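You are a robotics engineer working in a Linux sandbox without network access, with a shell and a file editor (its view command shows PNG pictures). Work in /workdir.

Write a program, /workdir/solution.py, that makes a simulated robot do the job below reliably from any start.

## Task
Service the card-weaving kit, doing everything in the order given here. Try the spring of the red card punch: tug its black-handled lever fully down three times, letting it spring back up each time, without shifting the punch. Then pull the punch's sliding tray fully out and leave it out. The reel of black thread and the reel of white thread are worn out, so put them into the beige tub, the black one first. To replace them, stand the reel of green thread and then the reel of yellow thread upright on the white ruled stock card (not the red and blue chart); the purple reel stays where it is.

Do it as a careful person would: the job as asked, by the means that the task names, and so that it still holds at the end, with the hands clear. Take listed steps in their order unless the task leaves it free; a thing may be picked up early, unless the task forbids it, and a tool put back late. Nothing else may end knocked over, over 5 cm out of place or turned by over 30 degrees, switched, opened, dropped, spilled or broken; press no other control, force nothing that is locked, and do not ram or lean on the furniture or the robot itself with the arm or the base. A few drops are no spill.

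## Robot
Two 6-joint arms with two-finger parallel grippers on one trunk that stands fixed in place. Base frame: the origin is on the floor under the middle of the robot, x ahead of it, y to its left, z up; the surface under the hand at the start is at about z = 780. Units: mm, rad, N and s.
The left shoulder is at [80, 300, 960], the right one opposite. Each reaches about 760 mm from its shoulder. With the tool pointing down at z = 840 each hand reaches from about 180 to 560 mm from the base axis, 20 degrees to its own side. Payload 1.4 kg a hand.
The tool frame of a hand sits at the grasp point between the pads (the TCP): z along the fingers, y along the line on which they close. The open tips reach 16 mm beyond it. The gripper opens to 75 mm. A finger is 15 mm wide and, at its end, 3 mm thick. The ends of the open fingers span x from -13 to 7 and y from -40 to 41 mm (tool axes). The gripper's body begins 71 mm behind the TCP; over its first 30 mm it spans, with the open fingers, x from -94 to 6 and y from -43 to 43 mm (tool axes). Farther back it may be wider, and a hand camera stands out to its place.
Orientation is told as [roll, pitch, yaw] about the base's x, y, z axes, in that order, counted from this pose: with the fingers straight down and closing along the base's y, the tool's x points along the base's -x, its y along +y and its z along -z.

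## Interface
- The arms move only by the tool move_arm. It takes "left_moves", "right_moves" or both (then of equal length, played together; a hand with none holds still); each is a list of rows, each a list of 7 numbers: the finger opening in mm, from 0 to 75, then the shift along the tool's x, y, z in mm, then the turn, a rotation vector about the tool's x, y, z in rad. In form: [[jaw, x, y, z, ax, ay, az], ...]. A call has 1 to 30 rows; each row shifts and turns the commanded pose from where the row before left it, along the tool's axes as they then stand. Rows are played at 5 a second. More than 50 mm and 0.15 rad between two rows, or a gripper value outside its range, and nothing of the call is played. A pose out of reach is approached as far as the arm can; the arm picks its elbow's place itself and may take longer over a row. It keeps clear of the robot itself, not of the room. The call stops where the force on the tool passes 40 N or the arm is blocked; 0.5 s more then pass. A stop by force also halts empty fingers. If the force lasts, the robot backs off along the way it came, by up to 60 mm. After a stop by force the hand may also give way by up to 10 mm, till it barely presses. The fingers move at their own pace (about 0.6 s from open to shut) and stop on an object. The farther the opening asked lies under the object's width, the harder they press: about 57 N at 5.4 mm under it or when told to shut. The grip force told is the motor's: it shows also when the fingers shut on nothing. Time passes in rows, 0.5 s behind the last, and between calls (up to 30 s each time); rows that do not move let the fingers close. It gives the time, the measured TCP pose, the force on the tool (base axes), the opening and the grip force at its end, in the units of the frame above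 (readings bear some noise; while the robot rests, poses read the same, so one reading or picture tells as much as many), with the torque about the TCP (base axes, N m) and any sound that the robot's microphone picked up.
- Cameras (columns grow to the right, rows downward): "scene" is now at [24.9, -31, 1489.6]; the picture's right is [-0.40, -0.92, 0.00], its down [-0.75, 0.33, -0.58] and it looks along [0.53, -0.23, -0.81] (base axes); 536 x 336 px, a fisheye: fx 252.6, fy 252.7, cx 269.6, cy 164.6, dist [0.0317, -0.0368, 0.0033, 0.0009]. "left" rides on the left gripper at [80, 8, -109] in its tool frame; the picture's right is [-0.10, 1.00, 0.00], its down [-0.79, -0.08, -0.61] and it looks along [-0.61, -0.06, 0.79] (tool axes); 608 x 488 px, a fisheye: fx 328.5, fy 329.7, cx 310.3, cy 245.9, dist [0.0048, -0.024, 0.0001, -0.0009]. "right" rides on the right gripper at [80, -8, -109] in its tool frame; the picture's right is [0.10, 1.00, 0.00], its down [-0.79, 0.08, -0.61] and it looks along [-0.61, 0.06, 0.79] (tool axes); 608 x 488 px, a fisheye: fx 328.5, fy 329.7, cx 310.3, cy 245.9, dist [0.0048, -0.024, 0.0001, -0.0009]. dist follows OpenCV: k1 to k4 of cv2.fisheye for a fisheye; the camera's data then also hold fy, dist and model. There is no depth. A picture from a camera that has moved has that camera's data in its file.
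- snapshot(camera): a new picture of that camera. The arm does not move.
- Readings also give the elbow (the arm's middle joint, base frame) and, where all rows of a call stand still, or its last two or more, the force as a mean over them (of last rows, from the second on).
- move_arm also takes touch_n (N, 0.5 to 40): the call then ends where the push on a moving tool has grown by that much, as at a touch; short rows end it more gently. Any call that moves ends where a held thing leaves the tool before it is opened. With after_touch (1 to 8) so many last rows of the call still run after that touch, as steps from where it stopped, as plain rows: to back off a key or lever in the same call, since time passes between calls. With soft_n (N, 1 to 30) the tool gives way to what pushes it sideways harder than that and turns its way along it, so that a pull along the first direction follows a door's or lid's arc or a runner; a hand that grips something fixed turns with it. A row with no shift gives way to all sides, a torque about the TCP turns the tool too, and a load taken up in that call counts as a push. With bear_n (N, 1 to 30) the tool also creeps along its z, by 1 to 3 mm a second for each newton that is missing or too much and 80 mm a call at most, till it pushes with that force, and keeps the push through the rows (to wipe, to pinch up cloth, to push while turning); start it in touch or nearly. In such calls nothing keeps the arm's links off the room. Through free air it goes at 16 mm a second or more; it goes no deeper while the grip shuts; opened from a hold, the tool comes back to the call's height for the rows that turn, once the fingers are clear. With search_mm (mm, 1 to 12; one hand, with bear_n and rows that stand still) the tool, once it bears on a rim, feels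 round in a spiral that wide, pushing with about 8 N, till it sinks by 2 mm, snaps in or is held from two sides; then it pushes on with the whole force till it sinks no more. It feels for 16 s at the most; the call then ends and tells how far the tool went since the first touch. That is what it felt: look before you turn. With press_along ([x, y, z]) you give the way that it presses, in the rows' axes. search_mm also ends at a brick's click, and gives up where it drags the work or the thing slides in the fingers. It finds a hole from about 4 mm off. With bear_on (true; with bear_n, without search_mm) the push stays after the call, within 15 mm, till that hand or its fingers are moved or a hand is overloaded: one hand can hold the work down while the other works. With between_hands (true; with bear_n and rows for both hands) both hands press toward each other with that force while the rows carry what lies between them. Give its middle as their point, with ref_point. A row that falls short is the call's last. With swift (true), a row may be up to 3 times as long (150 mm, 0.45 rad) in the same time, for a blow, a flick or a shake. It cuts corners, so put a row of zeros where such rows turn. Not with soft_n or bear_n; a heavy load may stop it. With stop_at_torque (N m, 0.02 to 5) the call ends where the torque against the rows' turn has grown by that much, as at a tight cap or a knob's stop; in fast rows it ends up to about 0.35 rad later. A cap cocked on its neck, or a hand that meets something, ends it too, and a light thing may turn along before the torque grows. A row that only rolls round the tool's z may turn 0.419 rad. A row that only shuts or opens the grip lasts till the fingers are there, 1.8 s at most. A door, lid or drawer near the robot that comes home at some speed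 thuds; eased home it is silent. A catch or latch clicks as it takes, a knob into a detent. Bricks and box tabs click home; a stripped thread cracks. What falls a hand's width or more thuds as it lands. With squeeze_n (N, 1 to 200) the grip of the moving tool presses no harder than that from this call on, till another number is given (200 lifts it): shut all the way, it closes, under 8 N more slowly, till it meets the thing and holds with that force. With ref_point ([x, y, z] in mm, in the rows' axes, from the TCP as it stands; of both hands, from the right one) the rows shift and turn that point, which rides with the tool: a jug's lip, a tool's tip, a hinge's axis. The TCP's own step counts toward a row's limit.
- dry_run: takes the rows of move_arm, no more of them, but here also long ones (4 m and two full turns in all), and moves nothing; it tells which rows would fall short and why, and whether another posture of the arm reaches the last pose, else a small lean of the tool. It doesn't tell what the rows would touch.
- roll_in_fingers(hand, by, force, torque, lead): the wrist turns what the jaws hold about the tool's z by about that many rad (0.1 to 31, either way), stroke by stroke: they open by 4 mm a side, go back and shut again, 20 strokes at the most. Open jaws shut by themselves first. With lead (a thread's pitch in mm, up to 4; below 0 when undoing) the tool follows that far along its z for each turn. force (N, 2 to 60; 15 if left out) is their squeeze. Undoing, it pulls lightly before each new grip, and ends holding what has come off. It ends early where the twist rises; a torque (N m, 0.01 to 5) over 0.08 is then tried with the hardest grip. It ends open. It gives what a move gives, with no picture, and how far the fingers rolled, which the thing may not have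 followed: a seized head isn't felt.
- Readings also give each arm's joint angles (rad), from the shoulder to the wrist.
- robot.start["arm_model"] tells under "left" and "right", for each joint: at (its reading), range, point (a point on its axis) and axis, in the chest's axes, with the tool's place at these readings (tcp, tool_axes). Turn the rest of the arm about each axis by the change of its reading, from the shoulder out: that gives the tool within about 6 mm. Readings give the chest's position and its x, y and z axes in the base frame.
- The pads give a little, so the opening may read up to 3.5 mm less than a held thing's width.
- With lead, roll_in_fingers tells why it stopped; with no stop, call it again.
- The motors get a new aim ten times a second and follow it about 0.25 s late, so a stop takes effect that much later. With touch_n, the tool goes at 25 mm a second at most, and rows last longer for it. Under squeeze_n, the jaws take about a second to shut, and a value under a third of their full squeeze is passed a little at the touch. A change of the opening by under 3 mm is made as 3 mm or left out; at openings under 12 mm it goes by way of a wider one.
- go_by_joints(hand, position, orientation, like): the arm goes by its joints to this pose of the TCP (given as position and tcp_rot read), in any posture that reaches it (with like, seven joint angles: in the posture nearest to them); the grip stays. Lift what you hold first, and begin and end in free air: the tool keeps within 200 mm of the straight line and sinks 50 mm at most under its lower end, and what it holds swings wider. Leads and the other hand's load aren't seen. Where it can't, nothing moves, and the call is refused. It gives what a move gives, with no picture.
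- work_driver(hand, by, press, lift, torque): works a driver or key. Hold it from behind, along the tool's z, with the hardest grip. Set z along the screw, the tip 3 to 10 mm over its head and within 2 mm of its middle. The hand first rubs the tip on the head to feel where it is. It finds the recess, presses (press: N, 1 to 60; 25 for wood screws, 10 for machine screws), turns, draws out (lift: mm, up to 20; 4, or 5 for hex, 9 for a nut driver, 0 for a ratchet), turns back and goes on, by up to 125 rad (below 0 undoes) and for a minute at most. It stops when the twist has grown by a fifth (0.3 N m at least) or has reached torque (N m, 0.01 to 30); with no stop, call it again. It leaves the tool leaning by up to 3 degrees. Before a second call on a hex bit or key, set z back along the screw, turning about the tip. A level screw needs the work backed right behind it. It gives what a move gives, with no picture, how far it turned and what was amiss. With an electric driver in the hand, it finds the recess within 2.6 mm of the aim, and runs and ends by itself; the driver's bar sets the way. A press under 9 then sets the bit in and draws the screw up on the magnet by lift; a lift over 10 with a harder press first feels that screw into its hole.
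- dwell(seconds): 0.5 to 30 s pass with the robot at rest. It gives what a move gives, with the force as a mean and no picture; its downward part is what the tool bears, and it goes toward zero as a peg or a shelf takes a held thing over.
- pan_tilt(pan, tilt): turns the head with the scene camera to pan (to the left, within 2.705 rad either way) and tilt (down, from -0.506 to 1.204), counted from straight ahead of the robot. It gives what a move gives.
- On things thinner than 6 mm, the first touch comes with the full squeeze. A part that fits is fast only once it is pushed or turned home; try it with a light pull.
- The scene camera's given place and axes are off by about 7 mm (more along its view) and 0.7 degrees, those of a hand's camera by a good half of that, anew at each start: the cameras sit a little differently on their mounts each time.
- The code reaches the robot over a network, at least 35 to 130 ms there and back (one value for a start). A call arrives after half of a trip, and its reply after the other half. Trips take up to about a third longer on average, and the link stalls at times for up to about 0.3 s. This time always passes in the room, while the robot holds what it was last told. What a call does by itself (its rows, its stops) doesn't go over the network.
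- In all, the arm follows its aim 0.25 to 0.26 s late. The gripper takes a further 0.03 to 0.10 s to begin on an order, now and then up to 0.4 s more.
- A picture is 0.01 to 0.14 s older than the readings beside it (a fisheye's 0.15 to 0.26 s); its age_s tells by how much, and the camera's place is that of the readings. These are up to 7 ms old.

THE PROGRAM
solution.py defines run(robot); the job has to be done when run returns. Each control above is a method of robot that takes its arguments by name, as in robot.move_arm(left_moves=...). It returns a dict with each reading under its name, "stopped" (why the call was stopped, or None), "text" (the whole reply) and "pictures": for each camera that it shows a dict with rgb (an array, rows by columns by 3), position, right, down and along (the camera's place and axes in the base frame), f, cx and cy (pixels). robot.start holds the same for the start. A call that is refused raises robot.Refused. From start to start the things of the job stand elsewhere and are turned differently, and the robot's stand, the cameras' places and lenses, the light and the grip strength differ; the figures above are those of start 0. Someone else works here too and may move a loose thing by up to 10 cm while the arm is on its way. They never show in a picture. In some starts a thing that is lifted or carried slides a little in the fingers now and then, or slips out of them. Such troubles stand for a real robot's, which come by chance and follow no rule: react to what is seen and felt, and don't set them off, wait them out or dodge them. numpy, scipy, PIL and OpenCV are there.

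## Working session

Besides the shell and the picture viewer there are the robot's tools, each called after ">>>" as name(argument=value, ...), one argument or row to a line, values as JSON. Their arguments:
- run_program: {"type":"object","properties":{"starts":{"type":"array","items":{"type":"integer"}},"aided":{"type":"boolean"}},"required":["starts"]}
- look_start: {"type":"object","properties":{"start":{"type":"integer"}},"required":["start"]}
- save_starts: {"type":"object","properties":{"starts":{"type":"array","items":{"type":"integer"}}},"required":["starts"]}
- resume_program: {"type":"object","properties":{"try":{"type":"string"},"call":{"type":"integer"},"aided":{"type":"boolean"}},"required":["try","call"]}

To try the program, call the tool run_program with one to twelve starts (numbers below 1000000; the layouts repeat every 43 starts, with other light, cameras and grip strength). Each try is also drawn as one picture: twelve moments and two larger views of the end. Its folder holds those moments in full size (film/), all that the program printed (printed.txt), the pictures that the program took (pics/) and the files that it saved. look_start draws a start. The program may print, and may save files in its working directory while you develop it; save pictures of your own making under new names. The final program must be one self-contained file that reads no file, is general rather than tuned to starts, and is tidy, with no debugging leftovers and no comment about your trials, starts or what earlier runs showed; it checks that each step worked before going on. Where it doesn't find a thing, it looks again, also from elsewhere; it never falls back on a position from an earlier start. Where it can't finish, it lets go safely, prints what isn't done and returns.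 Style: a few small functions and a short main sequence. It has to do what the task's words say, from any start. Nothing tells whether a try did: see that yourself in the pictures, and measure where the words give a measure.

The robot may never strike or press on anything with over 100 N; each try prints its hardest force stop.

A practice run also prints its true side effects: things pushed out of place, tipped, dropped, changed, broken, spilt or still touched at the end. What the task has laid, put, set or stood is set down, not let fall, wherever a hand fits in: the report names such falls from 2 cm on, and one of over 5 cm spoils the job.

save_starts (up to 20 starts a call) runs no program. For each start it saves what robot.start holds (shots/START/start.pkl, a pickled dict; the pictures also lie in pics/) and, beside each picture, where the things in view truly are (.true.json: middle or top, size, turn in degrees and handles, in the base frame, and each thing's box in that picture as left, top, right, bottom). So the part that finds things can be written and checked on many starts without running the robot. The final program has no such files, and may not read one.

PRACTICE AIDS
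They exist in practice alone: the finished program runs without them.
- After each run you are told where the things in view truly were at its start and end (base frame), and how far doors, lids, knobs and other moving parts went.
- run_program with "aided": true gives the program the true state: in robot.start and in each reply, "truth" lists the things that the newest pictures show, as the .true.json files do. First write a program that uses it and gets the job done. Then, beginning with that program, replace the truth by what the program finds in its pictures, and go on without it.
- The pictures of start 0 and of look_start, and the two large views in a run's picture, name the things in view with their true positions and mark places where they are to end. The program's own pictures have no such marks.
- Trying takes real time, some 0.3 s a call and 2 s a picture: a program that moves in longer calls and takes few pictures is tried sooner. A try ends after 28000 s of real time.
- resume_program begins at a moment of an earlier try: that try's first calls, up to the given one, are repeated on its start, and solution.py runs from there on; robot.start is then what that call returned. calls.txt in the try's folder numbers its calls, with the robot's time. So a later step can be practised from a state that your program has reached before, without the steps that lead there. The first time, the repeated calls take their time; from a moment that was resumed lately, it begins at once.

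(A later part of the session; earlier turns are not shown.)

```bash
cd /workdir; cat src/a_geometry.py src/b_shapes.py src/c_camera.py
```

```text
"""Service the card-weaving kit: try the punch, pull its tray, bin two reels and stand two new ones.

The hands calibrate themselves on the grain of the table, find things by fitting their known
shapes to the pictures, and choose every pose by its reach and its clearance. Units: mm, rad, N.
"""
import contextlib
import copy
import itertools

import cv2
import numpy as np
from scipy.spatial.transform import Rotation

TABLE = 780.0
X, Y, Z = np.eye(3)
rad = np.radians


class Failed(Exception):
    """A step that could not be done."""


# ---------------------------------------------------------------- geometry

def rigid(turn=(0, 0, 0), shift=(0, 0, 0)):
    """Poses (..., 4, 4) from rotation vectors and shifts."""
    turn, shift = np.broadcast_arrays(np.asarray(turn, float), np.asarray(shift, float))
    pose = np.zeros(turn.shape[:-1] + (4, 4))
    pose[..., :3, :3] = Rotation.from_rotvec(np.array(turn.reshape(-1, 3))).as_matrix().reshape(turn.shape + (3,))
    pose[..., :3, 3], pose[..., 3, 3] = shift, 1
    return pose


def about(axis, angle):
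    return rigid(np.multiply.outer(angle, axis))


def carry(pose, points):
    """Points (n, 3) of a pose's frame in its parent frame."""
    return points @ pose[..., :3, :3].swapaxes(-1, -2) + pose[..., None, :3, 3]


def place(pose):
    return pose[..., :3, 3]


def between(a, b):
    """Shift and turn from pose a to pose b, in a's axes."""
    step = np.linalg.inv(a) @ b
    return place(step), Rotation.from_matrix(step[..., :3, :3]).as_rotvec()


def length(v):
    return np.sqrt(np.einsum("...i,...i", v, v))


def bearing(v):
    return np.arctan2(v[..., 1], v[..., 0])


def wrap(angle):
    return (angle + np.pi) % (2 * np.pi) - np.pi


def grid(*axes):
    return np.stack(np.meshgrid(*axes, indexing="ij"), -1).reshape(-1, len(axes)).astype(float)


def attitude(yaw, tilt, lean=0.0):
    """Tool axes: fingers down, tilted towards the heading yaw, then leant sideways."""
    return about(Z, yaw) @ about(X, lean) @ about(Y, np.pi - np.asarray(tilt))


# ---------------------------------------------------------------- solid shapes

LEVER_PIVOT, LEVER_UP, HANDLE = (120, 0, 83), rad(40.4), 160.0
LEVER_TRAVEL = rad(29.3)  # with the tray in
TAB, TRAY_TRAVEL = np.array([-25.0, 0, 33]), 120.0
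REELS = ("black", "white", "green", "yellow", "purple")
REEL_RADIUS, REEL_HALF = 14.0, 21.5  # a reel's z points to its top, the end with the hole


def lever_frame(pulled):
    """The lever in the punch's frame, its handle along -x."""
    return rigid(shift=LEVER_PIVOT) @ about(Y, LEVER_UP - np.asarray(pulled))


def outside(excess):
    return length(np.maximum(excess, 0)) + np.minimum(excess.max(-1), 0)


def box_gap(p, middle, half):
    return outside(np.abs(p - middle) - half)


def wall_gap(p, foot, rim, height):
    """Distance to the wall of a round vessel."""
    v, wall = np.stack([length(p[..., :2]) - foot, p[..., 2]], -1), np.array([rim - foot, height])
    return length(v - np.clip(v @ wall / (wall @ wall), 0, 1)[..., None] * wall) - 2


def reel_gap(p):
    return outside(np.stack([length(p[..., :2]) - REEL_RADIUS, np.abs(p[..., 2]) - REEL_HALF], -1))


SOLIDS = {
    "punch": lambda p: np.minimum.reduce([box_gap(p, (0, 0, 7.5), (150, 55, 7.5)),
                                          box_gap(p, (75, 0, 30), (75, 54, 30)),
                                          box_gap(p, (116, 0, 77), (18, 16, 18))]),
    "lever": lambda p: box_gap(p, (-96, 0, 0), (96, 18, 9)),
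    "tray": lambda p: np.minimum(box_gap(p, (0, 0, 0), (3, 17, 14)), box_gap(p, (70, 0, -12), (60, 43, 3))),
    "tub": lambda p: wall_gap(p, 49, 60.5, 94),
    "dish": lambda p: wall_gap(p, 32, 46.5, 32),
    **dict.fromkeys(("gripped", "binned"), lambda p: 2 * reel_gap(p)),  # these need only half the room
    **dict.fromkeys((*REELS, "snag"), reel_gap),
}


def gaps(things, poses, balls):
    """Distances (1 + things, n) from a body of balls (x, y, z, radius) at n poses to the table and each thing."""
    points = carry(poses, balls[:, :3]).astype(np.float32)
    found = [points[..., 2] - TABLE]
    for name in things.keys() & SOLIDS.keys():
        local = (points - np.float32(place(things[name]))) @ np.float32(things[name][:3, :3])
        near = length(local) < balls[:, 3] + (100 if name in REELS else 240)
        found.append(np.full(near.shape, 99, np.float32))
        found[-1][near] = SOLIDS[name](local[near])
    return (np.array(found) - np.float32(balls[:, 3])).min(-1)


def crowding(clear, room):
    """The cost of clearances (things, n) that are less than the room wanted."""
    return np.where(clear > 0, (8 * np.maximum(1 - clear / room, 0)) ** 2, np.inf).sum(0)


def without(things, name):
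    return {key: pose for key, pose in things.items() if key != name}


def hand_parts(jaw):
    """Points on the two fingers and the palm, in the tool's frame."""
    z, across, out = np.vstack([grid(np.arange(16, -72, -4), [0, 1], [0, 1]), grid(np.arange(16, -20, -5), [0.5], [0, 1])]).T
    back = np.interp(-z, [-16, 2, 44, 55, 71], [-5, -21, -50, -62, -94])
    thick = np.interp(-z, [-16, 10, 55], [2.5, 7, 23])
    finger = np.c_[6 + (back - 6) * across, jaw / 2 + thick * out, z]
    return finger, finger * [1, -1, 1], grid(np.linspace(-94, 6, 6), np.linspace(-45, 45, 5), [-69, -101])


def hand_balls(jaw):
    """The whole hand, with its camera, stalk and wrist, as balls in the tool's frame."""
    points = np.vstack(hand_parts(jaw))
    stalk = [(x, 0, -112, 7) for x in range(-10, 80, 10)] + [(84, 0, -113, 21)]
    wrist = [(-44, 0, z, 34) for z in range(-110, -250, -30)] + [(-95, 0, -185, 38)]
    return np.vstack([np.c_[points, np.zeros(len(points))], stalk, wrist])


def ring(radius, z, count=12):
    angle = np.arange(count) * 2 * np.pi / count
    return np.c_[radius * np.cos(angle), radius * np.sin(angle), np.full(count, z)]


REEL_BALLS = np.c_[np.vstack([ring(REEL_RADIUS, z) for z in (-REEL_HALF, 0, REEL_HALF)]), np.zeros(36)]


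def staves(foot, rim, height):
    """The wall of a round vessel, as flat pieces."""
    edges = np.stack([ring(foot, 0, 16), ring(rim, height, 16)], 1)
    return list(np.concatenate([edges, np.roll(edges, 1, 0)], 1))


# The corners of the convex pieces with which things block the view.
PIECES = {"tub": staves(50, 62, 95), "dish": staves(33, 47.5, 33), "punch": [grid([0, 150], [-54, 54], [0, 60])],
          **dict.fromkeys(REELS, [REEL_BALLS[:, :3]])}


# ---------------------------------------------------------------- pictures

# Ranges of log brightness, log red/green, log blue/green and log roughness, each counted from the table's.
COLOURS = {
    "smooth": [(-9, 9), (-9, 9), (-9, 9), (-9, -0.75)],
    "white": [(0.55, 3), (-0.22, -0.06), (0.04, 0.26)],
    "grey": [(-0.35, 3), (-0.22, -0.08), (0.06, 0.26)],
    "pale": [(-0.1, 3), (-0.22, 0.02), (-0.04, 0.26)],
    "beige": [(-0.25, 0.9), (-0.2, -0.06), (-0.08, 0.16)],
    "black": [(-4, -0.7), (-0.25, 0.3), (0.0, 0.35)],
    "dark": [(-4, -0.2), (-0.3, 0.3), (0.08, 0.4)],
    "red": [(-1, 0.8), (0.3, 0.8), (-0.1, 0.25)],
    "green": [(-1.6, 0.6), (-1.2, -0.45), (-0.8, -0.15)],
    "yellow": [(-1, 1), (-0.15, 0.25), (-2.2, -0.8)],
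    "purple": [(-1.3, 0.4), (0.12, 0.5), (0.5, 1.3)],
}


def blur(image, width):
    return cv2.GaussianBlur(image, (0, 0), width)


def camera_pose(picture):
    axes = np.transpose([picture["right"], picture["down"], picture["along"]])
    return rigid(Rotation.from_matrix(axes).as_rotvec(), picture["position"])


class View:
    """A picture with its fisheye lens and its camera's pose."""

    def __init__(self, picture):
        self.rgb, self.pose = np.ascontiguousarray(picture["rgb"]), camera_pose(picture)
        self.focal = np.array([picture["f"], picture.get("fy", picture["f"])], np.float32)
        self.centre = np.array([picture["cx"], picture["cy"]], np.float32)
        self.dist = [float(k) for k in picture.get("dist", (0, 0, 0, 0))]
        self.free, self.depth = np.ones(self.rgb.shape[:2], np.uint8), None

    def pixels(self, points, pose=None):
        """Where points show; far outside the picture if they lie beyond the lens's field."""
        pose = (self.pose if pose is None else pose).astype(np.float32)
        p = (np.asarray(points, np.float32) - place(pose)) @ pose[:3, :3]
        off = np.hypot(p[..., 0], p[..., 1]) + 1e-6
        angle = np.arctan2(off, p[..., 2])
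        (k1, k2, k3, k4), a = self.dist, angle * angle
        bent = np.where(angle < 1.0, angle * (1 + a * (k1 + a * (k2 + a * (k3 + a * k4)))), 9)
        return p[..., :2] * (bent / off)[..., None] * self.focal + self.centre

    def read(self, image, points):
        """An image's values at points (m, n, 3), NaN where they are out of sight."""
        return cv2.remap(image, self.pixels(points), None, cv2.INTER_LINEAR, borderValue=(np.nan,) * 4)

    def paint(self, image, points, value, margin):
        """Fill the outline of a convex body in an image."""
        uv = self.pixels(points)
        uv = uv[length(uv - self.centre) < 2 * self.focal[0]]
        if len(uv) > 2:
            hull = cv2.convexHull(np.round(uv).astype(np.int32))
            cv2.fillConvexPoly(image, hull, value)
            cv2.polylines(image, [hull], True, value, 2 * margin + 1)

    def behind(self, things):
        """A copy of the view that knows how far one can see past the given things."""
        view = copy.copy(self)
        view.depth = np.full(self.free.shape, 1e4, np.float32)
        pieces = [carry(pose, piece) for name, pose in things.items() for piece in PIECES.get(name, ())]
        depths = [length(piece.mean(0) - place(self.pose)) for piece in pieces]
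        for index in np.argsort(depths)[::-1]:
            self.paint(view.depth, pieces[index], depths[index] + 5, 1)
        return view

    def find_tones(self, reach):
        """Take the colours relative to the table's; reach is the distance up to which the view is trusted."""
        logs = np.log(self.rgb.astype(np.float32) + 6)
        grey = logs.mean(2)
        rough = np.log(blur(np.abs(blur(grey, 1.2) - blur(grey, 3)), 2.5) + 0.002)
        tones = np.dstack([grey, logs[..., 0] - logs[..., 1], logs[..., 2] - logs[..., 1], rough])
        tones[self.free == 0] = np.nan
        middle, steps = place(self.pose) + reach / 2 * self.pose[:3, 2], np.linspace(-reach, reach, 80)
        table = self.read(tones, grid(middle[0] + steps, middle[1] + steps, [TABLE])[None])[0]
        self.tones, self.range, self.matches = tones - np.nanmedian(table, 0), reach, {}

    def match(self, colour):
        """How well each pixel fits a colour, from 0 to 1."""
        if colour not in self.matches:
            low, high = np.float32(COLOURS[colour]).T
            tones, margins = self.tones[..., :len(low)], np.float32([0.25, 0.05, 0.07, 0.35])[:len(low)]
            beyond = np.maximum(low - tones, tones - high) / margins
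            self.matches[colour] = np.clip(1 - beyond.max(2), 0, 1)
        return self.matches[colour]

    def find_grain(self):
        """Features of the table's grain, found in a plan view: places, descriptors and camera rays."""
        middle = place(self.pose) + 150 * self.pose[:3, 2]
        steps = np.arange(-320.0, 320)
        plane = grid(middle[0] + steps, middle[1] + steps, [TABLE]).reshape(640, 640, 3)
        grey = np.log(self.rgb.mean(2, dtype=np.float32) + 8)
        seen = self.read(self.free.astype(np.float32), plane) == 1
        seen &= length(plane - place(self.pose)) < 2.8 * (self.pose[2, 3] - TABLE)
        plan = np.nan_to_num(self.read(grey, plane), nan=float(grey.mean()))
        plan = np.clip(128 + 400 * (plan - blur(plan, 12)), 0, 255).astype(np.uint8)
        sift = cv2.SIFT_create(1500, contrastThreshold=0.03, edgeThreshold=20, enable_precise_upscale=True)
        keys = sift.detect(plan, cv2.erode(seen.astype(np.uint8), np.ones((9, 9))))
        keys = [cv2.KeyPoint(*k.pt, k.size, 0, 0, k.octave) for k in {k.pt: k for k in keys}.values()]
        keys, self.marks = sift.compute(plan, keys)
        self.spots = np.array([plane[0, 0] + (k.pt[1], k.pt[0], 0) for k in keys]).reshape(-1, 3)
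        self.rays = (self.spots - place(self.pose)) @ self.pose[:3, :3]


def shared_grain(a, b):
    """Camera rays of up to 40 spots of the table that two views share."""
    if min(len(a.spots), len(b.spots)) < 20:
        return None
    near = (length(a.spots[:, None, :2] - b.spots[None, :, :2]) < 60).astype(np.uint8)
    found = cv2.BFMatcher().knnMatch(a.marks, b.marks, 2, mask=near)
    pairs = np.array([(m[0].queryIdx, m[0].trainIdx) for m in found
                      if len(m) == 2 and m[0].distance < 0.8 * m[1].distance])
    if len(pairs) < 25:
        return None
    _, fits = cv2.findHomography(a.spots[pairs[:, 0], :2], b.spots[pairs[:, 1], :2], cv2.RANSAC, 1.5)
    if fits is None or fits.sum() < 25:
        return None
    pairs = pairs[fits[:, 0] > 0]
    pairs = pairs[::len(pairs) // 40 + 1]
    return a.rays[pairs[:, 0]], b.rays[pairs[:, 1]]


def on_table(pose, rays):
    rays = rays @ pose[:3, :3].T
    return place(pose) + rays * (TABLE - pose[2, 3]) / rays[:, 2:]


def find_fingertip(views, expected):
    """The pixel of an open fingertip: the top of what stays dark in all the views."""
    corner = np.round(expected).astype(int) - 25
    crops = [v.rgb[corner[1]:corner[1] + 60, corner[0]:corner[0] + 50].mean(2) for v in views]
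    grey = cv2.resize(np.percentile(crops, 70, axis=0), None, fx=4, fy=4, interpolation=cv2.INTER_CUBIC)
    dark = grey < (np.percentile(grey, 4) + np.median(grey[:60])) / 2
    _, labels, stats, _ = cv2.connectedComponentsWithStats(dark.astype(np.uint8))
    rows, columns = np.nonzero(labels == 1 + stats[1:, cv2.CC_STAT_AREA].argmax())
    return corner + (np.array([columns[rows < rows.min() + 8].mean(), rows.min()]) + 0.5) / 4 - 0.5
```

```bash
cd /workdir; cat src/d_hand.py src/e_find.py
```

```text
# ---------------------------------------------------------------- arms

JOINTS = [0, 1, 3, 4, 5, 6]
OPEN, NO_REEL, TOUCH = 75.0, 13.0, 6.5
FINGERTIPS = np.array([[4.3, -39.6, 16.0], [4.3, 39.6, 16.0]])
# Likely size of the errors of: joint readings, arm base (turn, shift), tool length, camera mount (turn, shift).
ERROR_SIZES = np.r_[rad([0.8, 0.4, 0.6, 3.5, 3.5, 3.5]), rad([0.3, 0.4, 0.1]), [25, 15, 8], [2, 2, 4],
                    rad([0.3] * 3), [4] * 3]
SAG, BACKLASH = np.r_[0, rad(0.55), np.zeros(19)], rad(0.14)
STIFFNESS = np.array([1e5, 1e5, 1e5, 1.3e4, 1.3e4, 1.3e4])  # of the joints, N mm per rad
FRICTION = np.array([3.5, 11, 6, 5.5, 5.5, 5]) / 1000  # by how much they trail their aim
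LONGEST_LEAD = 0.158  # an aim much farther ahead of a joint counts as a blocked arm


class Hand:
    """One arm: its kinematics, corrected by the errors found from its camera, and its moves."""

    def __init__(self, robot, side):
        start, model = robot.start, robot.start["arm_model"][side]
        chest = rigid(Rotation.from_matrix(np.transpose(start["chest axes"])).as_rotvec(), start["chest position"])
        self.robot, self.side, self.reading, self.slack = robot, side, start, np.zeros(6)
        self.at, self.limits = np.array(model["at"])[JOINTS], np.array(model["range"])[JOINTS]
        self.limits += [0.06, -0.06]
        self.limits[2, 0] = 0.56  # short of the stretched elbow
        self.points = carry(chest, np.array(model["point"])[JOINTS])
        self.axes = np.array(model["axis"])[JOINTS] @ chest[:3, :3].T
        self.tool_at = chest @ rigid(Rotation.from_matrix(np.transpose(model["tool_axes"])).as_rotvec(), model["tcp"])
        self.mount = np.linalg.inv(self.nominal(self.q)) @ camera_pose(start["pictures"][side])
        self.errors, self.aim = SAG, self.q
        self.jaw, self.tips = OPEN, None
        self.held = self.load = self.way_back = None  # of a reel: its name, its pose in the tool's frame, its old place

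    def told(self, name):
        return np.array(self.reading[f"{self.side}_{name}"])

    @property
    def q(self):
        return self.told("joint angles")[JOINTS] + self.slack

    def links(self, q):
        steps = rigid(self.axes * (q - self.at)[..., None], self.points) @ rigid(shift=-self.points)
        return list(itertools.accumulate(np.moveaxis(steps, -3, 0), np.matmul))

    def nominal(self, q):
        """The tool's pose as the robot reckons it."""
        return self.links(q)[-1] @ self.tool_at

    def base(self):
        return rigid(self.errors[6:9], self.points[0] + self.errors[9:12]) @ rigid(shift=-self.points[0])

    def tool(self, q=None):
        """The tool's true pose."""
        q = self.q if q is None else q
        return self.base() @ self.nominal(q + self.errors[:6]) @ rigid(shift=self.errors[12:15])

    def lens(self):
        """The camera's true pose in the tool's frame."""
        return self.mount @ rigid(self.errors[15:18], self.errors[18:21])

    def heading(self, point):
        return bearing(point - self.points[0])

    def solve(self, poses):
        """Joint readings that give true tool poses (n, 4, 4), and which of them are in reach."""
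        goals = np.linalg.inv(self.base()) @ poses @ rigid(shift=-self.errors[12:15])
        q = np.tile(self.at, (len(goals), 1))
        q[:, 0] = self.axes[0, 2] * self.heading(place(goals))
        q[:, 5] = 0
        for _ in range(16):
            links = np.stack(self.links(q + self.errors[:6]), 1)
            now = links[:, -1] @ self.tool_at
            shift, turn = between(now, goals)
            axes = np.einsum("njab,jb->nja", links[..., :3, :3], self.axes)
            arms = place(now)[:, None] - np.einsum("njab,jb->nja", links[..., :3, :3], self.points) - place(links)
            effect = np.concatenate([np.cross(axes, arms) @ now[:, :3, :3], 200 * axes @ now[:, :3, :3]], 2)
            miss = np.c_[shift, 200 * turn]
            for _ in range(2):  # the second time without the joints that are held by their limits
                step = np.linalg.solve(effect @ effect.swapaxes(1, 2) + 25 * np.eye(6), effect @ miss[..., None])[..., 0]
                effect *= (np.clip(q + step, *self.limits.T) != q)[..., None]
            q = np.clip(q + step / np.maximum(1, np.abs(step).max(1, keepdims=True) / 0.4), *self.limits.T)
        return q, length(miss) < 0.5

    def strain(self, q):
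        """The cost of postures near the joints' limits, or near the stretched elbow, where the arm wavers."""
        margin = np.minimum(q - self.limits[:, 0], self.limits[:, 1] - q).min(1)
        return 20 * np.maximum(0.2 - margin, 0) + (np.maximum(0.8 - q[:, 2], 0) / 0.06) ** 2

    def room(self, things, poses):
        """Clearance of the hand, with what it holds, at tool poses."""
        room = gaps(things, poses, hand_balls(self.jaw)).min(0)
        return room if self.load is None else np.minimum(room, gaps(things, poses @ self.load, REEL_BALLS).min(0))

    def play(self, path, **options):
        """Command a row for each set of joint angles."""
        poses = self.nominal(np.vstack([self.aim, path]))
        rows = np.c_[(np.full(len(path), self.jaw), *between(poses[:-1], poses[1:]))].tolist()
        for first in range(0, len(rows), 30):
            before = self.q
            self.reading = self.robot.move_arm(**{f"{self.side}_moves": rows[first:first + 30]}, **options)
            self.slack[0] = np.clip(self.slack[0] + before[0] - self.q[0], -BACKLASH, BACKLASH)
            if self.reading["stopped"]:
                self.aim = self.q
                raise Failed(f"the {self.side} arm stopped: {self.reading['stopped']}")
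        self.aim = np.array(path[-1])

    def settle(self):
        """Forget an aim that the arm is plainly not following; the robot resets it where it falls short."""
        if np.abs(self.aim - self.q).max() > 0.035:
            self.aim = self.q

    def glide(self, way, pace=40.0, rest=0):
        """Ease through joint waypoints at up to pace mm a row, then rest for some rows."""
        way = np.vstack([self.aim, way])
        fine = np.vstack([np.linspace(a, b, 10, endpoint=False) for a, b in zip(way, way[1:])] + [way[-1]])
        poses = self.nominal(fine)
        shift, turn = between(poses[:-1], poses[1:])
        done = np.r_[0, np.cumsum(np.maximum(length(shift), 320 * length(turn)) + 1e-6)]
        count = int(done[-1] / pace) + 3
        stops = np.cumsum(np.minimum(np.minimum(np.arange(count), np.arange(count)[::-1]) + 1, 3))
        stops = np.r_[stops / stops[-1], np.ones(rest)] * done[-1]
        self.play(np.transpose([np.interp(stops, done, joint) for joint in fine.T]))

    def steer(self, pose, within=np.inf):
        """Make a short move to a tool pose, then take up what friction leaves till the hand is within so many mm."""
        q = self.solve(pose[None])[0][0]
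        for _ in range(7):
            self.settle()
            self.glide([self.aim + q - self.q], pace=12, rest=2)
            shift, turn = between(self.tool(), self.tool(q))
            if length(shift) < within and length(turn) < within / 60 or self.borne() > TOUCH:
                break

    def follow(self, path, within):
        """Come down a path, most exactly at its end. Returns whether it got there without bearing on something."""
        for left, pose in zip(range(len(path), 0, -1), path):
            self.steer(pose, within * min(left, 3))
            if self.borne() > TOUCH:
                return False
        return True

    def rise(self, path):
        """Go back up a path."""
        for pose in path[-2::-1]:
            if pose[2, 3] > self.tool()[2, 3] + 5:
                self.steer(pose)

    def haul(self, pose, force, direction, point=(0, 0, 0)):
        """Draw what is gripped to a pose, with a force that acts at a point of the tool's frame.

        Returns how many N it lacked in a direction.
        """
        q, point = self.solve(pose[None])[0][0], rigid(shift=point)
        levers = place((self.tool(q + 1e-4 * np.eye(6)) - self.tool(q)) @ point) / 1e-4
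        lead = q - self.q + levers @ force / STIFFNESS + FRICTION * np.tanh((q - self.q) / 0.01)
        self.glide([self.q + lead / max(1, np.abs(lead).max() / LONGEST_LEAD)], 12)
        return place((pose - self.tool()) @ point) @ direction / ((levers @ direction) ** 2 / STIFFNESS).sum()

    def borne(self):
        return self.told("wrist_force")[2]

    def grip(self, jaw, force=30):
        """Set the fingers; returns their opening."""
        self.jaw = min(float(jaw), OPEN)
        self.play([self.aim] * 5, squeeze_n=force)
        return self.width()

    def width(self):
        return float(self.told("gripper_width"))

    def check_load(self):
        if self.held and self.width() < NO_REEL:
            raise Failed(f"the {self.held} reel has left the fingers")

    def view(self):
        """A picture from the hand at rest."""
        self.reading = self.robot.dwell(seconds=0.5)
        view = View(self.robot.snapshot(camera=self.side)["pictures"][self.side])
        view.hand, view.q, view.pose = self, self.q, self.tool() @ self.lens()
        view.carried = {self.held: self.tool() @ self.load} if self.held else {}
        for part in hand_parts(self.width()):
            view.paint(view.free, carry(self.tool(), part), 0, 4)
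        view.free[int(view.pixels(carry(self.tool(), np.array([[6.0, 0, -72]])))[0, 1]):] = 0
        return view


def calibrate(hand, views, ties):
    """Fit the arm's errors so that its views agree on the table's grain and show the fingertips where they are.

    The hand is turned by some degrees from how it is read, but its place at the start is read well.
    """
    own = [v for v in views if v.hand is hand]
    ties = [tie for tie in ties if hand in (tie[0].hand, tie[1].hand)]

    def misfits(scaled):
        hand.errors = SAG + scaled * ERROR_SIZES
        for view, pose in zip(own, hand.tool(np.array([v.q for v in own])) @ hand.lens()):
            view.pose = pose
        parts = [np.zeros((0, 2))]
        for a, b, rays_a, rays_b in ties:
            here, there = on_table(a.pose, rays_a), on_table(b.pose, rays_b)
            spread = 0.008 * (length(here - place(a.pose)) + length(there - place(b.pose)))
            parts.append((here - there)[:, :2] / spread[:, None])
        tips = [] if hand.tips is None else 2 * (own[0].pixels(FINGERTIPS, hand.lens()) - hand.tips).ravel()
        return np.vstack(parts), np.r_[scaled, tips, place(hand.tool(hand.at) - hand.tool_at) / 3]

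    scaled = (hand.errors - SAG) / ERROR_SIZES
    for outlier in (8, 4, 2, 1, 1, 1):
        apart, rest = misfits(scaled)
        weight = 1 / (1 + (length(apart)[:, None] / outlier) ** 2)
        slopes = [np.r_[(weight * (a - apart)).ravel(), r - rest] / 0.01
                  for a, r in map(misfits, scaled + 0.01 * np.eye(len(scaled)))]
        scaled = scaled - np.linalg.lstsq(np.transpose(slopes), np.r_[(weight * apart).ravel(), rest], rcond=None)[0]
    misfits(scaled)


# ---------------------------------------------------------------- finding things

def outline(half_x, half_y, z, count=5):
    """Points along a rectangle's edges and their outward directions."""
    along = np.linspace(-0.9, 0.9, count)
    points = np.vstack([grid([-1, 1], along, [1]), grid(along, [-1, 1], [1])])
    return points * (half_x, half_y, z), np.trunc(points) * (1, 1, 0)


def rings(*sizes, count=12):
    """Points on circles (radius, z) and their outward directions."""
    return np.vstack([ring(*size, count) for size in sizes]), np.tile(ring(1, 0, count), (len(sizes), 1))


def reel_pattern(colour, flange="white"):
    ends = np.repeat([Z, -Z], 8, 0)
    face, out = rings((9, REEL_HALF), (9, -REEL_HALF), count=8)
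    return [(flange, face, ends), ("brighter", face - 8.2 * out, ends, face - 1.5 * out),
            (colour, *rings((12.3, -12), (12.3, 0), (12.3, 12))),
            ("brighter", np.vstack([face + 6.5 * out, face - 7 * out]), np.vstack([ends, ends]),
             np.vstack([face + 3.5 * out, face - 4 * out]))]


def fallen_pattern(colour):
    """A reel that shows its side more than its ends, with a dark groove between the thread and each flange."""
    def pair(radius, z):
        return rings((radius, z), (radius, -z))[0]

    out, ends = rings((1, 0), (1, 0))[1], np.repeat([Z, -Z], 12, 0)
    banks = [pair(14, 19.5), pair(12.3, 11.5)] if colour == "pale" else [pair(14, 19.5)]
    return [(colour, pair(12.3, 8), out),
            ("pale", np.vstack([pair(14, 19.5), pair(9, REEL_HALF)]), np.vstack([out, ends])),
            ("edge", np.vstack([pair(14.5, 9), pair(16, 19.5)]), np.vstack([out, out]),
             np.vstack([pair(10.3, 9), pair(11.5, 19.5)])),
            *[("groove", pair(12.6, 15.5), out - 0.5 * ends, bank) for bank in banks]]


def vessel_pattern(colour, rim, height, *walls):
    lip, out = rings((rim, height), count=48)
    wall, facing = rings(*walls)
    return [(colour, wall - 3 * facing, 0.5 * Z - facing), ("not " + colour, (lip + 6 * out)[::2], -out[::2]),
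            (colour, wall, facing + 0.3 * Z), ("rim", lip + 2 * out, Z, lip - 1.5 * out)]


def tub_pattern():
    wall, facing = rings((57, 68), (54, 45))
    smooth = ("smooth", np.vstack([wall - 3 * facing, wall]), np.vstack([0.5 * Z - facing, facing - 0.1 * Z]))
    return vessel_pattern("beige", 62, 95, (60, 85), (57, 62)) + [smooth]


def card_pattern():
    edge, out = outline(63.5, 38, 0)
    return [("white", grid([-45, 0, 45], [-22, 22], [0]), Z), ("not white", edge + 10 * out, Z),
            ("white", edge - 8 * out, Z), ("brighter", edge + 2 * out, Z, edge - 2 * out)]


def punch_pattern():
    bed, out = outline(75, 55, 15)
    top, free = outline(71, 52, 60)[0] + 75 * X, out[:, 0] < 1
    bed, side, up = bed[free] - 75 * X, out[free], np.tile(Z, (len(top), 1))
    return [("red", np.vstack([grid([-125, -50], [-35, 35], [15]), grid([25, 80], [-35, 35], [60])]), Z),
            ("not red", np.vstack([bed + 18 * side, (top + 18 * out)[out[:, 0] > -1]]), Z),
            ("red", np.vstack([bed - 13 * Z, bed - 3 * side, top - 3 * out]),
             np.vstack([side + 0.4 * Z, up[free], up])),
            ("not red", np.vstack([bed + 2 * side, bed + 2 * side - 15 * Z]), np.vstack([-side, side]) + 0.4 * Z),
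            ("black", TAB + grid([-3], [-12, 0, 12], [-8, 0, 8]), Z - X)]


# Terms: (what is expected, at which points, facing which way[, points to compare them with]).
PATTERNS = {
    "punch": punch_pattern(),
    "lever": [("dark", grid(np.linspace(-180, -130, 6), [-10, 0, 10], [-6, 0, 6]), -X),
              ("not dark", grid([-180, -165], [-10, 0, 10], [-17, -13, 13, 17]), -X)],
    "tray": [("dark", np.vstack([grid([-3], [-14, 0, 14], [-12, 0, 10]), grid([1], [-14, 0, 14], [13])]), Z - X),
             ("not dark", np.vstack([grid([-3], [-20, 20], [-9, 0, 9]), grid([-4], [-10, 0, 10], [-18]),
                                     grid([5], [-10, 0, 10], [16])]), Z - X)],
    "tub": tub_pattern(),
    "dish": vessel_pattern("grey", 47.5, 33, (46, 28), (43, 20)),
    "card": card_pattern(),
    **{name: reel_pattern("grey" if name == "white" else name) for name in REELS},
    # Milder patterns for things whose place is about known: the tray may be out, a reel in shade.
    "known punch": punch_pattern()[1:-1],
    **{"known " + name: reel_pattern("pale" if name == "white" else name, "pale") for name in REELS},
    **{"fallen " + name: fallen_pattern("pale" if name == "white" else name) for name in REELS},
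}


def contrast(kind, outer, inner):
    """How clearly pairs of tones (poses, pairs, 4) show a bright inner side, a groove, any edge, or a rim."""
    if kind == "brighter":
        return np.tanh(2 * np.maximum(inner - outer, 0)[..., 0])
    if kind == "groove":
        return np.tanh(6 * (inner - outer)[..., 0])
    if kind == "edge":
        return np.tanh(length((inner - outer) * (4, 8, 8, 0))) ** 2
    across, along = (length((inner - other) * (6, 15, 15, 0)) for other in (outer, np.roll(inner, 1, 1)))
    return np.tanh(np.maximum(across - 2 * along, 0))


def agreement(views, poses, unseen, kind, points, facing, others=None):
    """How well the views bear out one term of a pattern at each pose, from 0 to 1; unseen where it is hidden."""
    total, seen = np.full(len(poses), 0.08 * unseen), np.full(len(poses), 0.08)
    facing, size = np.broadcast_to(facing, points.shape), length(points).max()
    for view in views:
        offset = place(view.pose) - place(poses)
        near = np.flatnonzero((length(offset) < 2 * view.range) & (size - offset @ view.pose[:3, 2] > 0.6 * length(offset)))
        for part in np.array_split(near, len(near) // 8000 + 1) if len(near) else ():
            eye, here = np.einsum("na,nab->nb", offset[part], poses[part, :3, :3]), carry(poses[part], points)
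            if others is None:
                value = view.read(view.match(kind.split()[-1]), here)
                value = 1 - value if kind.startswith("not") else value
            else:
                value = contrast(kind, view.read(view.tones, here), view.read(view.tones, carry(poses[part], others)))
            distance = length(eye[:, None] - points)
            slant = (eye @ facing.T - (points * facing).sum(1)) / distance
            weight = (np.abs(slant) < 0.3 if kind == "edge" else slant > 0.25) & np.isfinite(value)
            if view.depth is not None:
                weight &= distance < view.read(view.depth, here)
            weight = weight / (0.5 + np.square(np.square(distance / view.range)))
            total[part] += (weight * np.nan_to_num(value)).mean(1)
            seen[part] += weight.mean(1)
    return np.maximum(total / seen, 0)


def rate(name, views, poses, unseen):
    """The poses that best fit a thing's pattern, best first, and their scores; poor ones drop out term by term."""
    terms = np.zeros((len(poses), 0))
    for term in PATTERNS[name]:
        terms = np.c_[terms, agreement(views, poses, unseen, *term)]
        scores = np.exp(np.log(terms + 0.1).mean(1)) - 0.1
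        best = np.argsort(-scores)[:max(300, len(poses) // 6)]
        poses, terms, scores = poses[best], terms[best], scores[best]
    return poses, np.minimum(scores, terms.min(1) + 0.3)


def best(name, views, poses, unseen=0.25):
    poses, scores = rate(name, views, poses, unseen)
    return poses[0], scores[0]


def fit(name, views, poses, turn, shift, known=False):
    """The best pose near the given ones, and its score; turn and shift are the first steps about the base's axes.

    A known pose is held to where the views tell little, and what is hidden of it counts less against it.
    """
    dice, points, first = np.random.default_rng(0), PATTERNS[name][0][1], poses[0]
    loyalty, unseen = (0.004, 0.5) if known else (0, 0.25)
    for size in 0.7 ** np.arange(8):
        poses, scores = rate(name, views, poses, unseen)
        drift = length(carry(poses - first, points)).mean(1) if loyalty else 0
        order = np.argsort(loyalty * drift - scores)[:int(40 * size) + 6]
        pose, score = poses[order[0]], scores[order[0]]
        seeds, steps = poses[order[np.arange(200) % len(order)]], size * dice.normal(size=(2, 200, 3))
        tries = rigid(steps[0] * turn, place(seeds) + steps[1] * shift) @ rigid(shift=-place(seeds)) @ seeds
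        poses = np.vstack([poses[order], tries])
    mistaken = name in REELS and any(best(other, views, pose[None], unseen)[1] > score + 0.01 for other in REELS)
    return pose, 0.0 if mistaken else score
```

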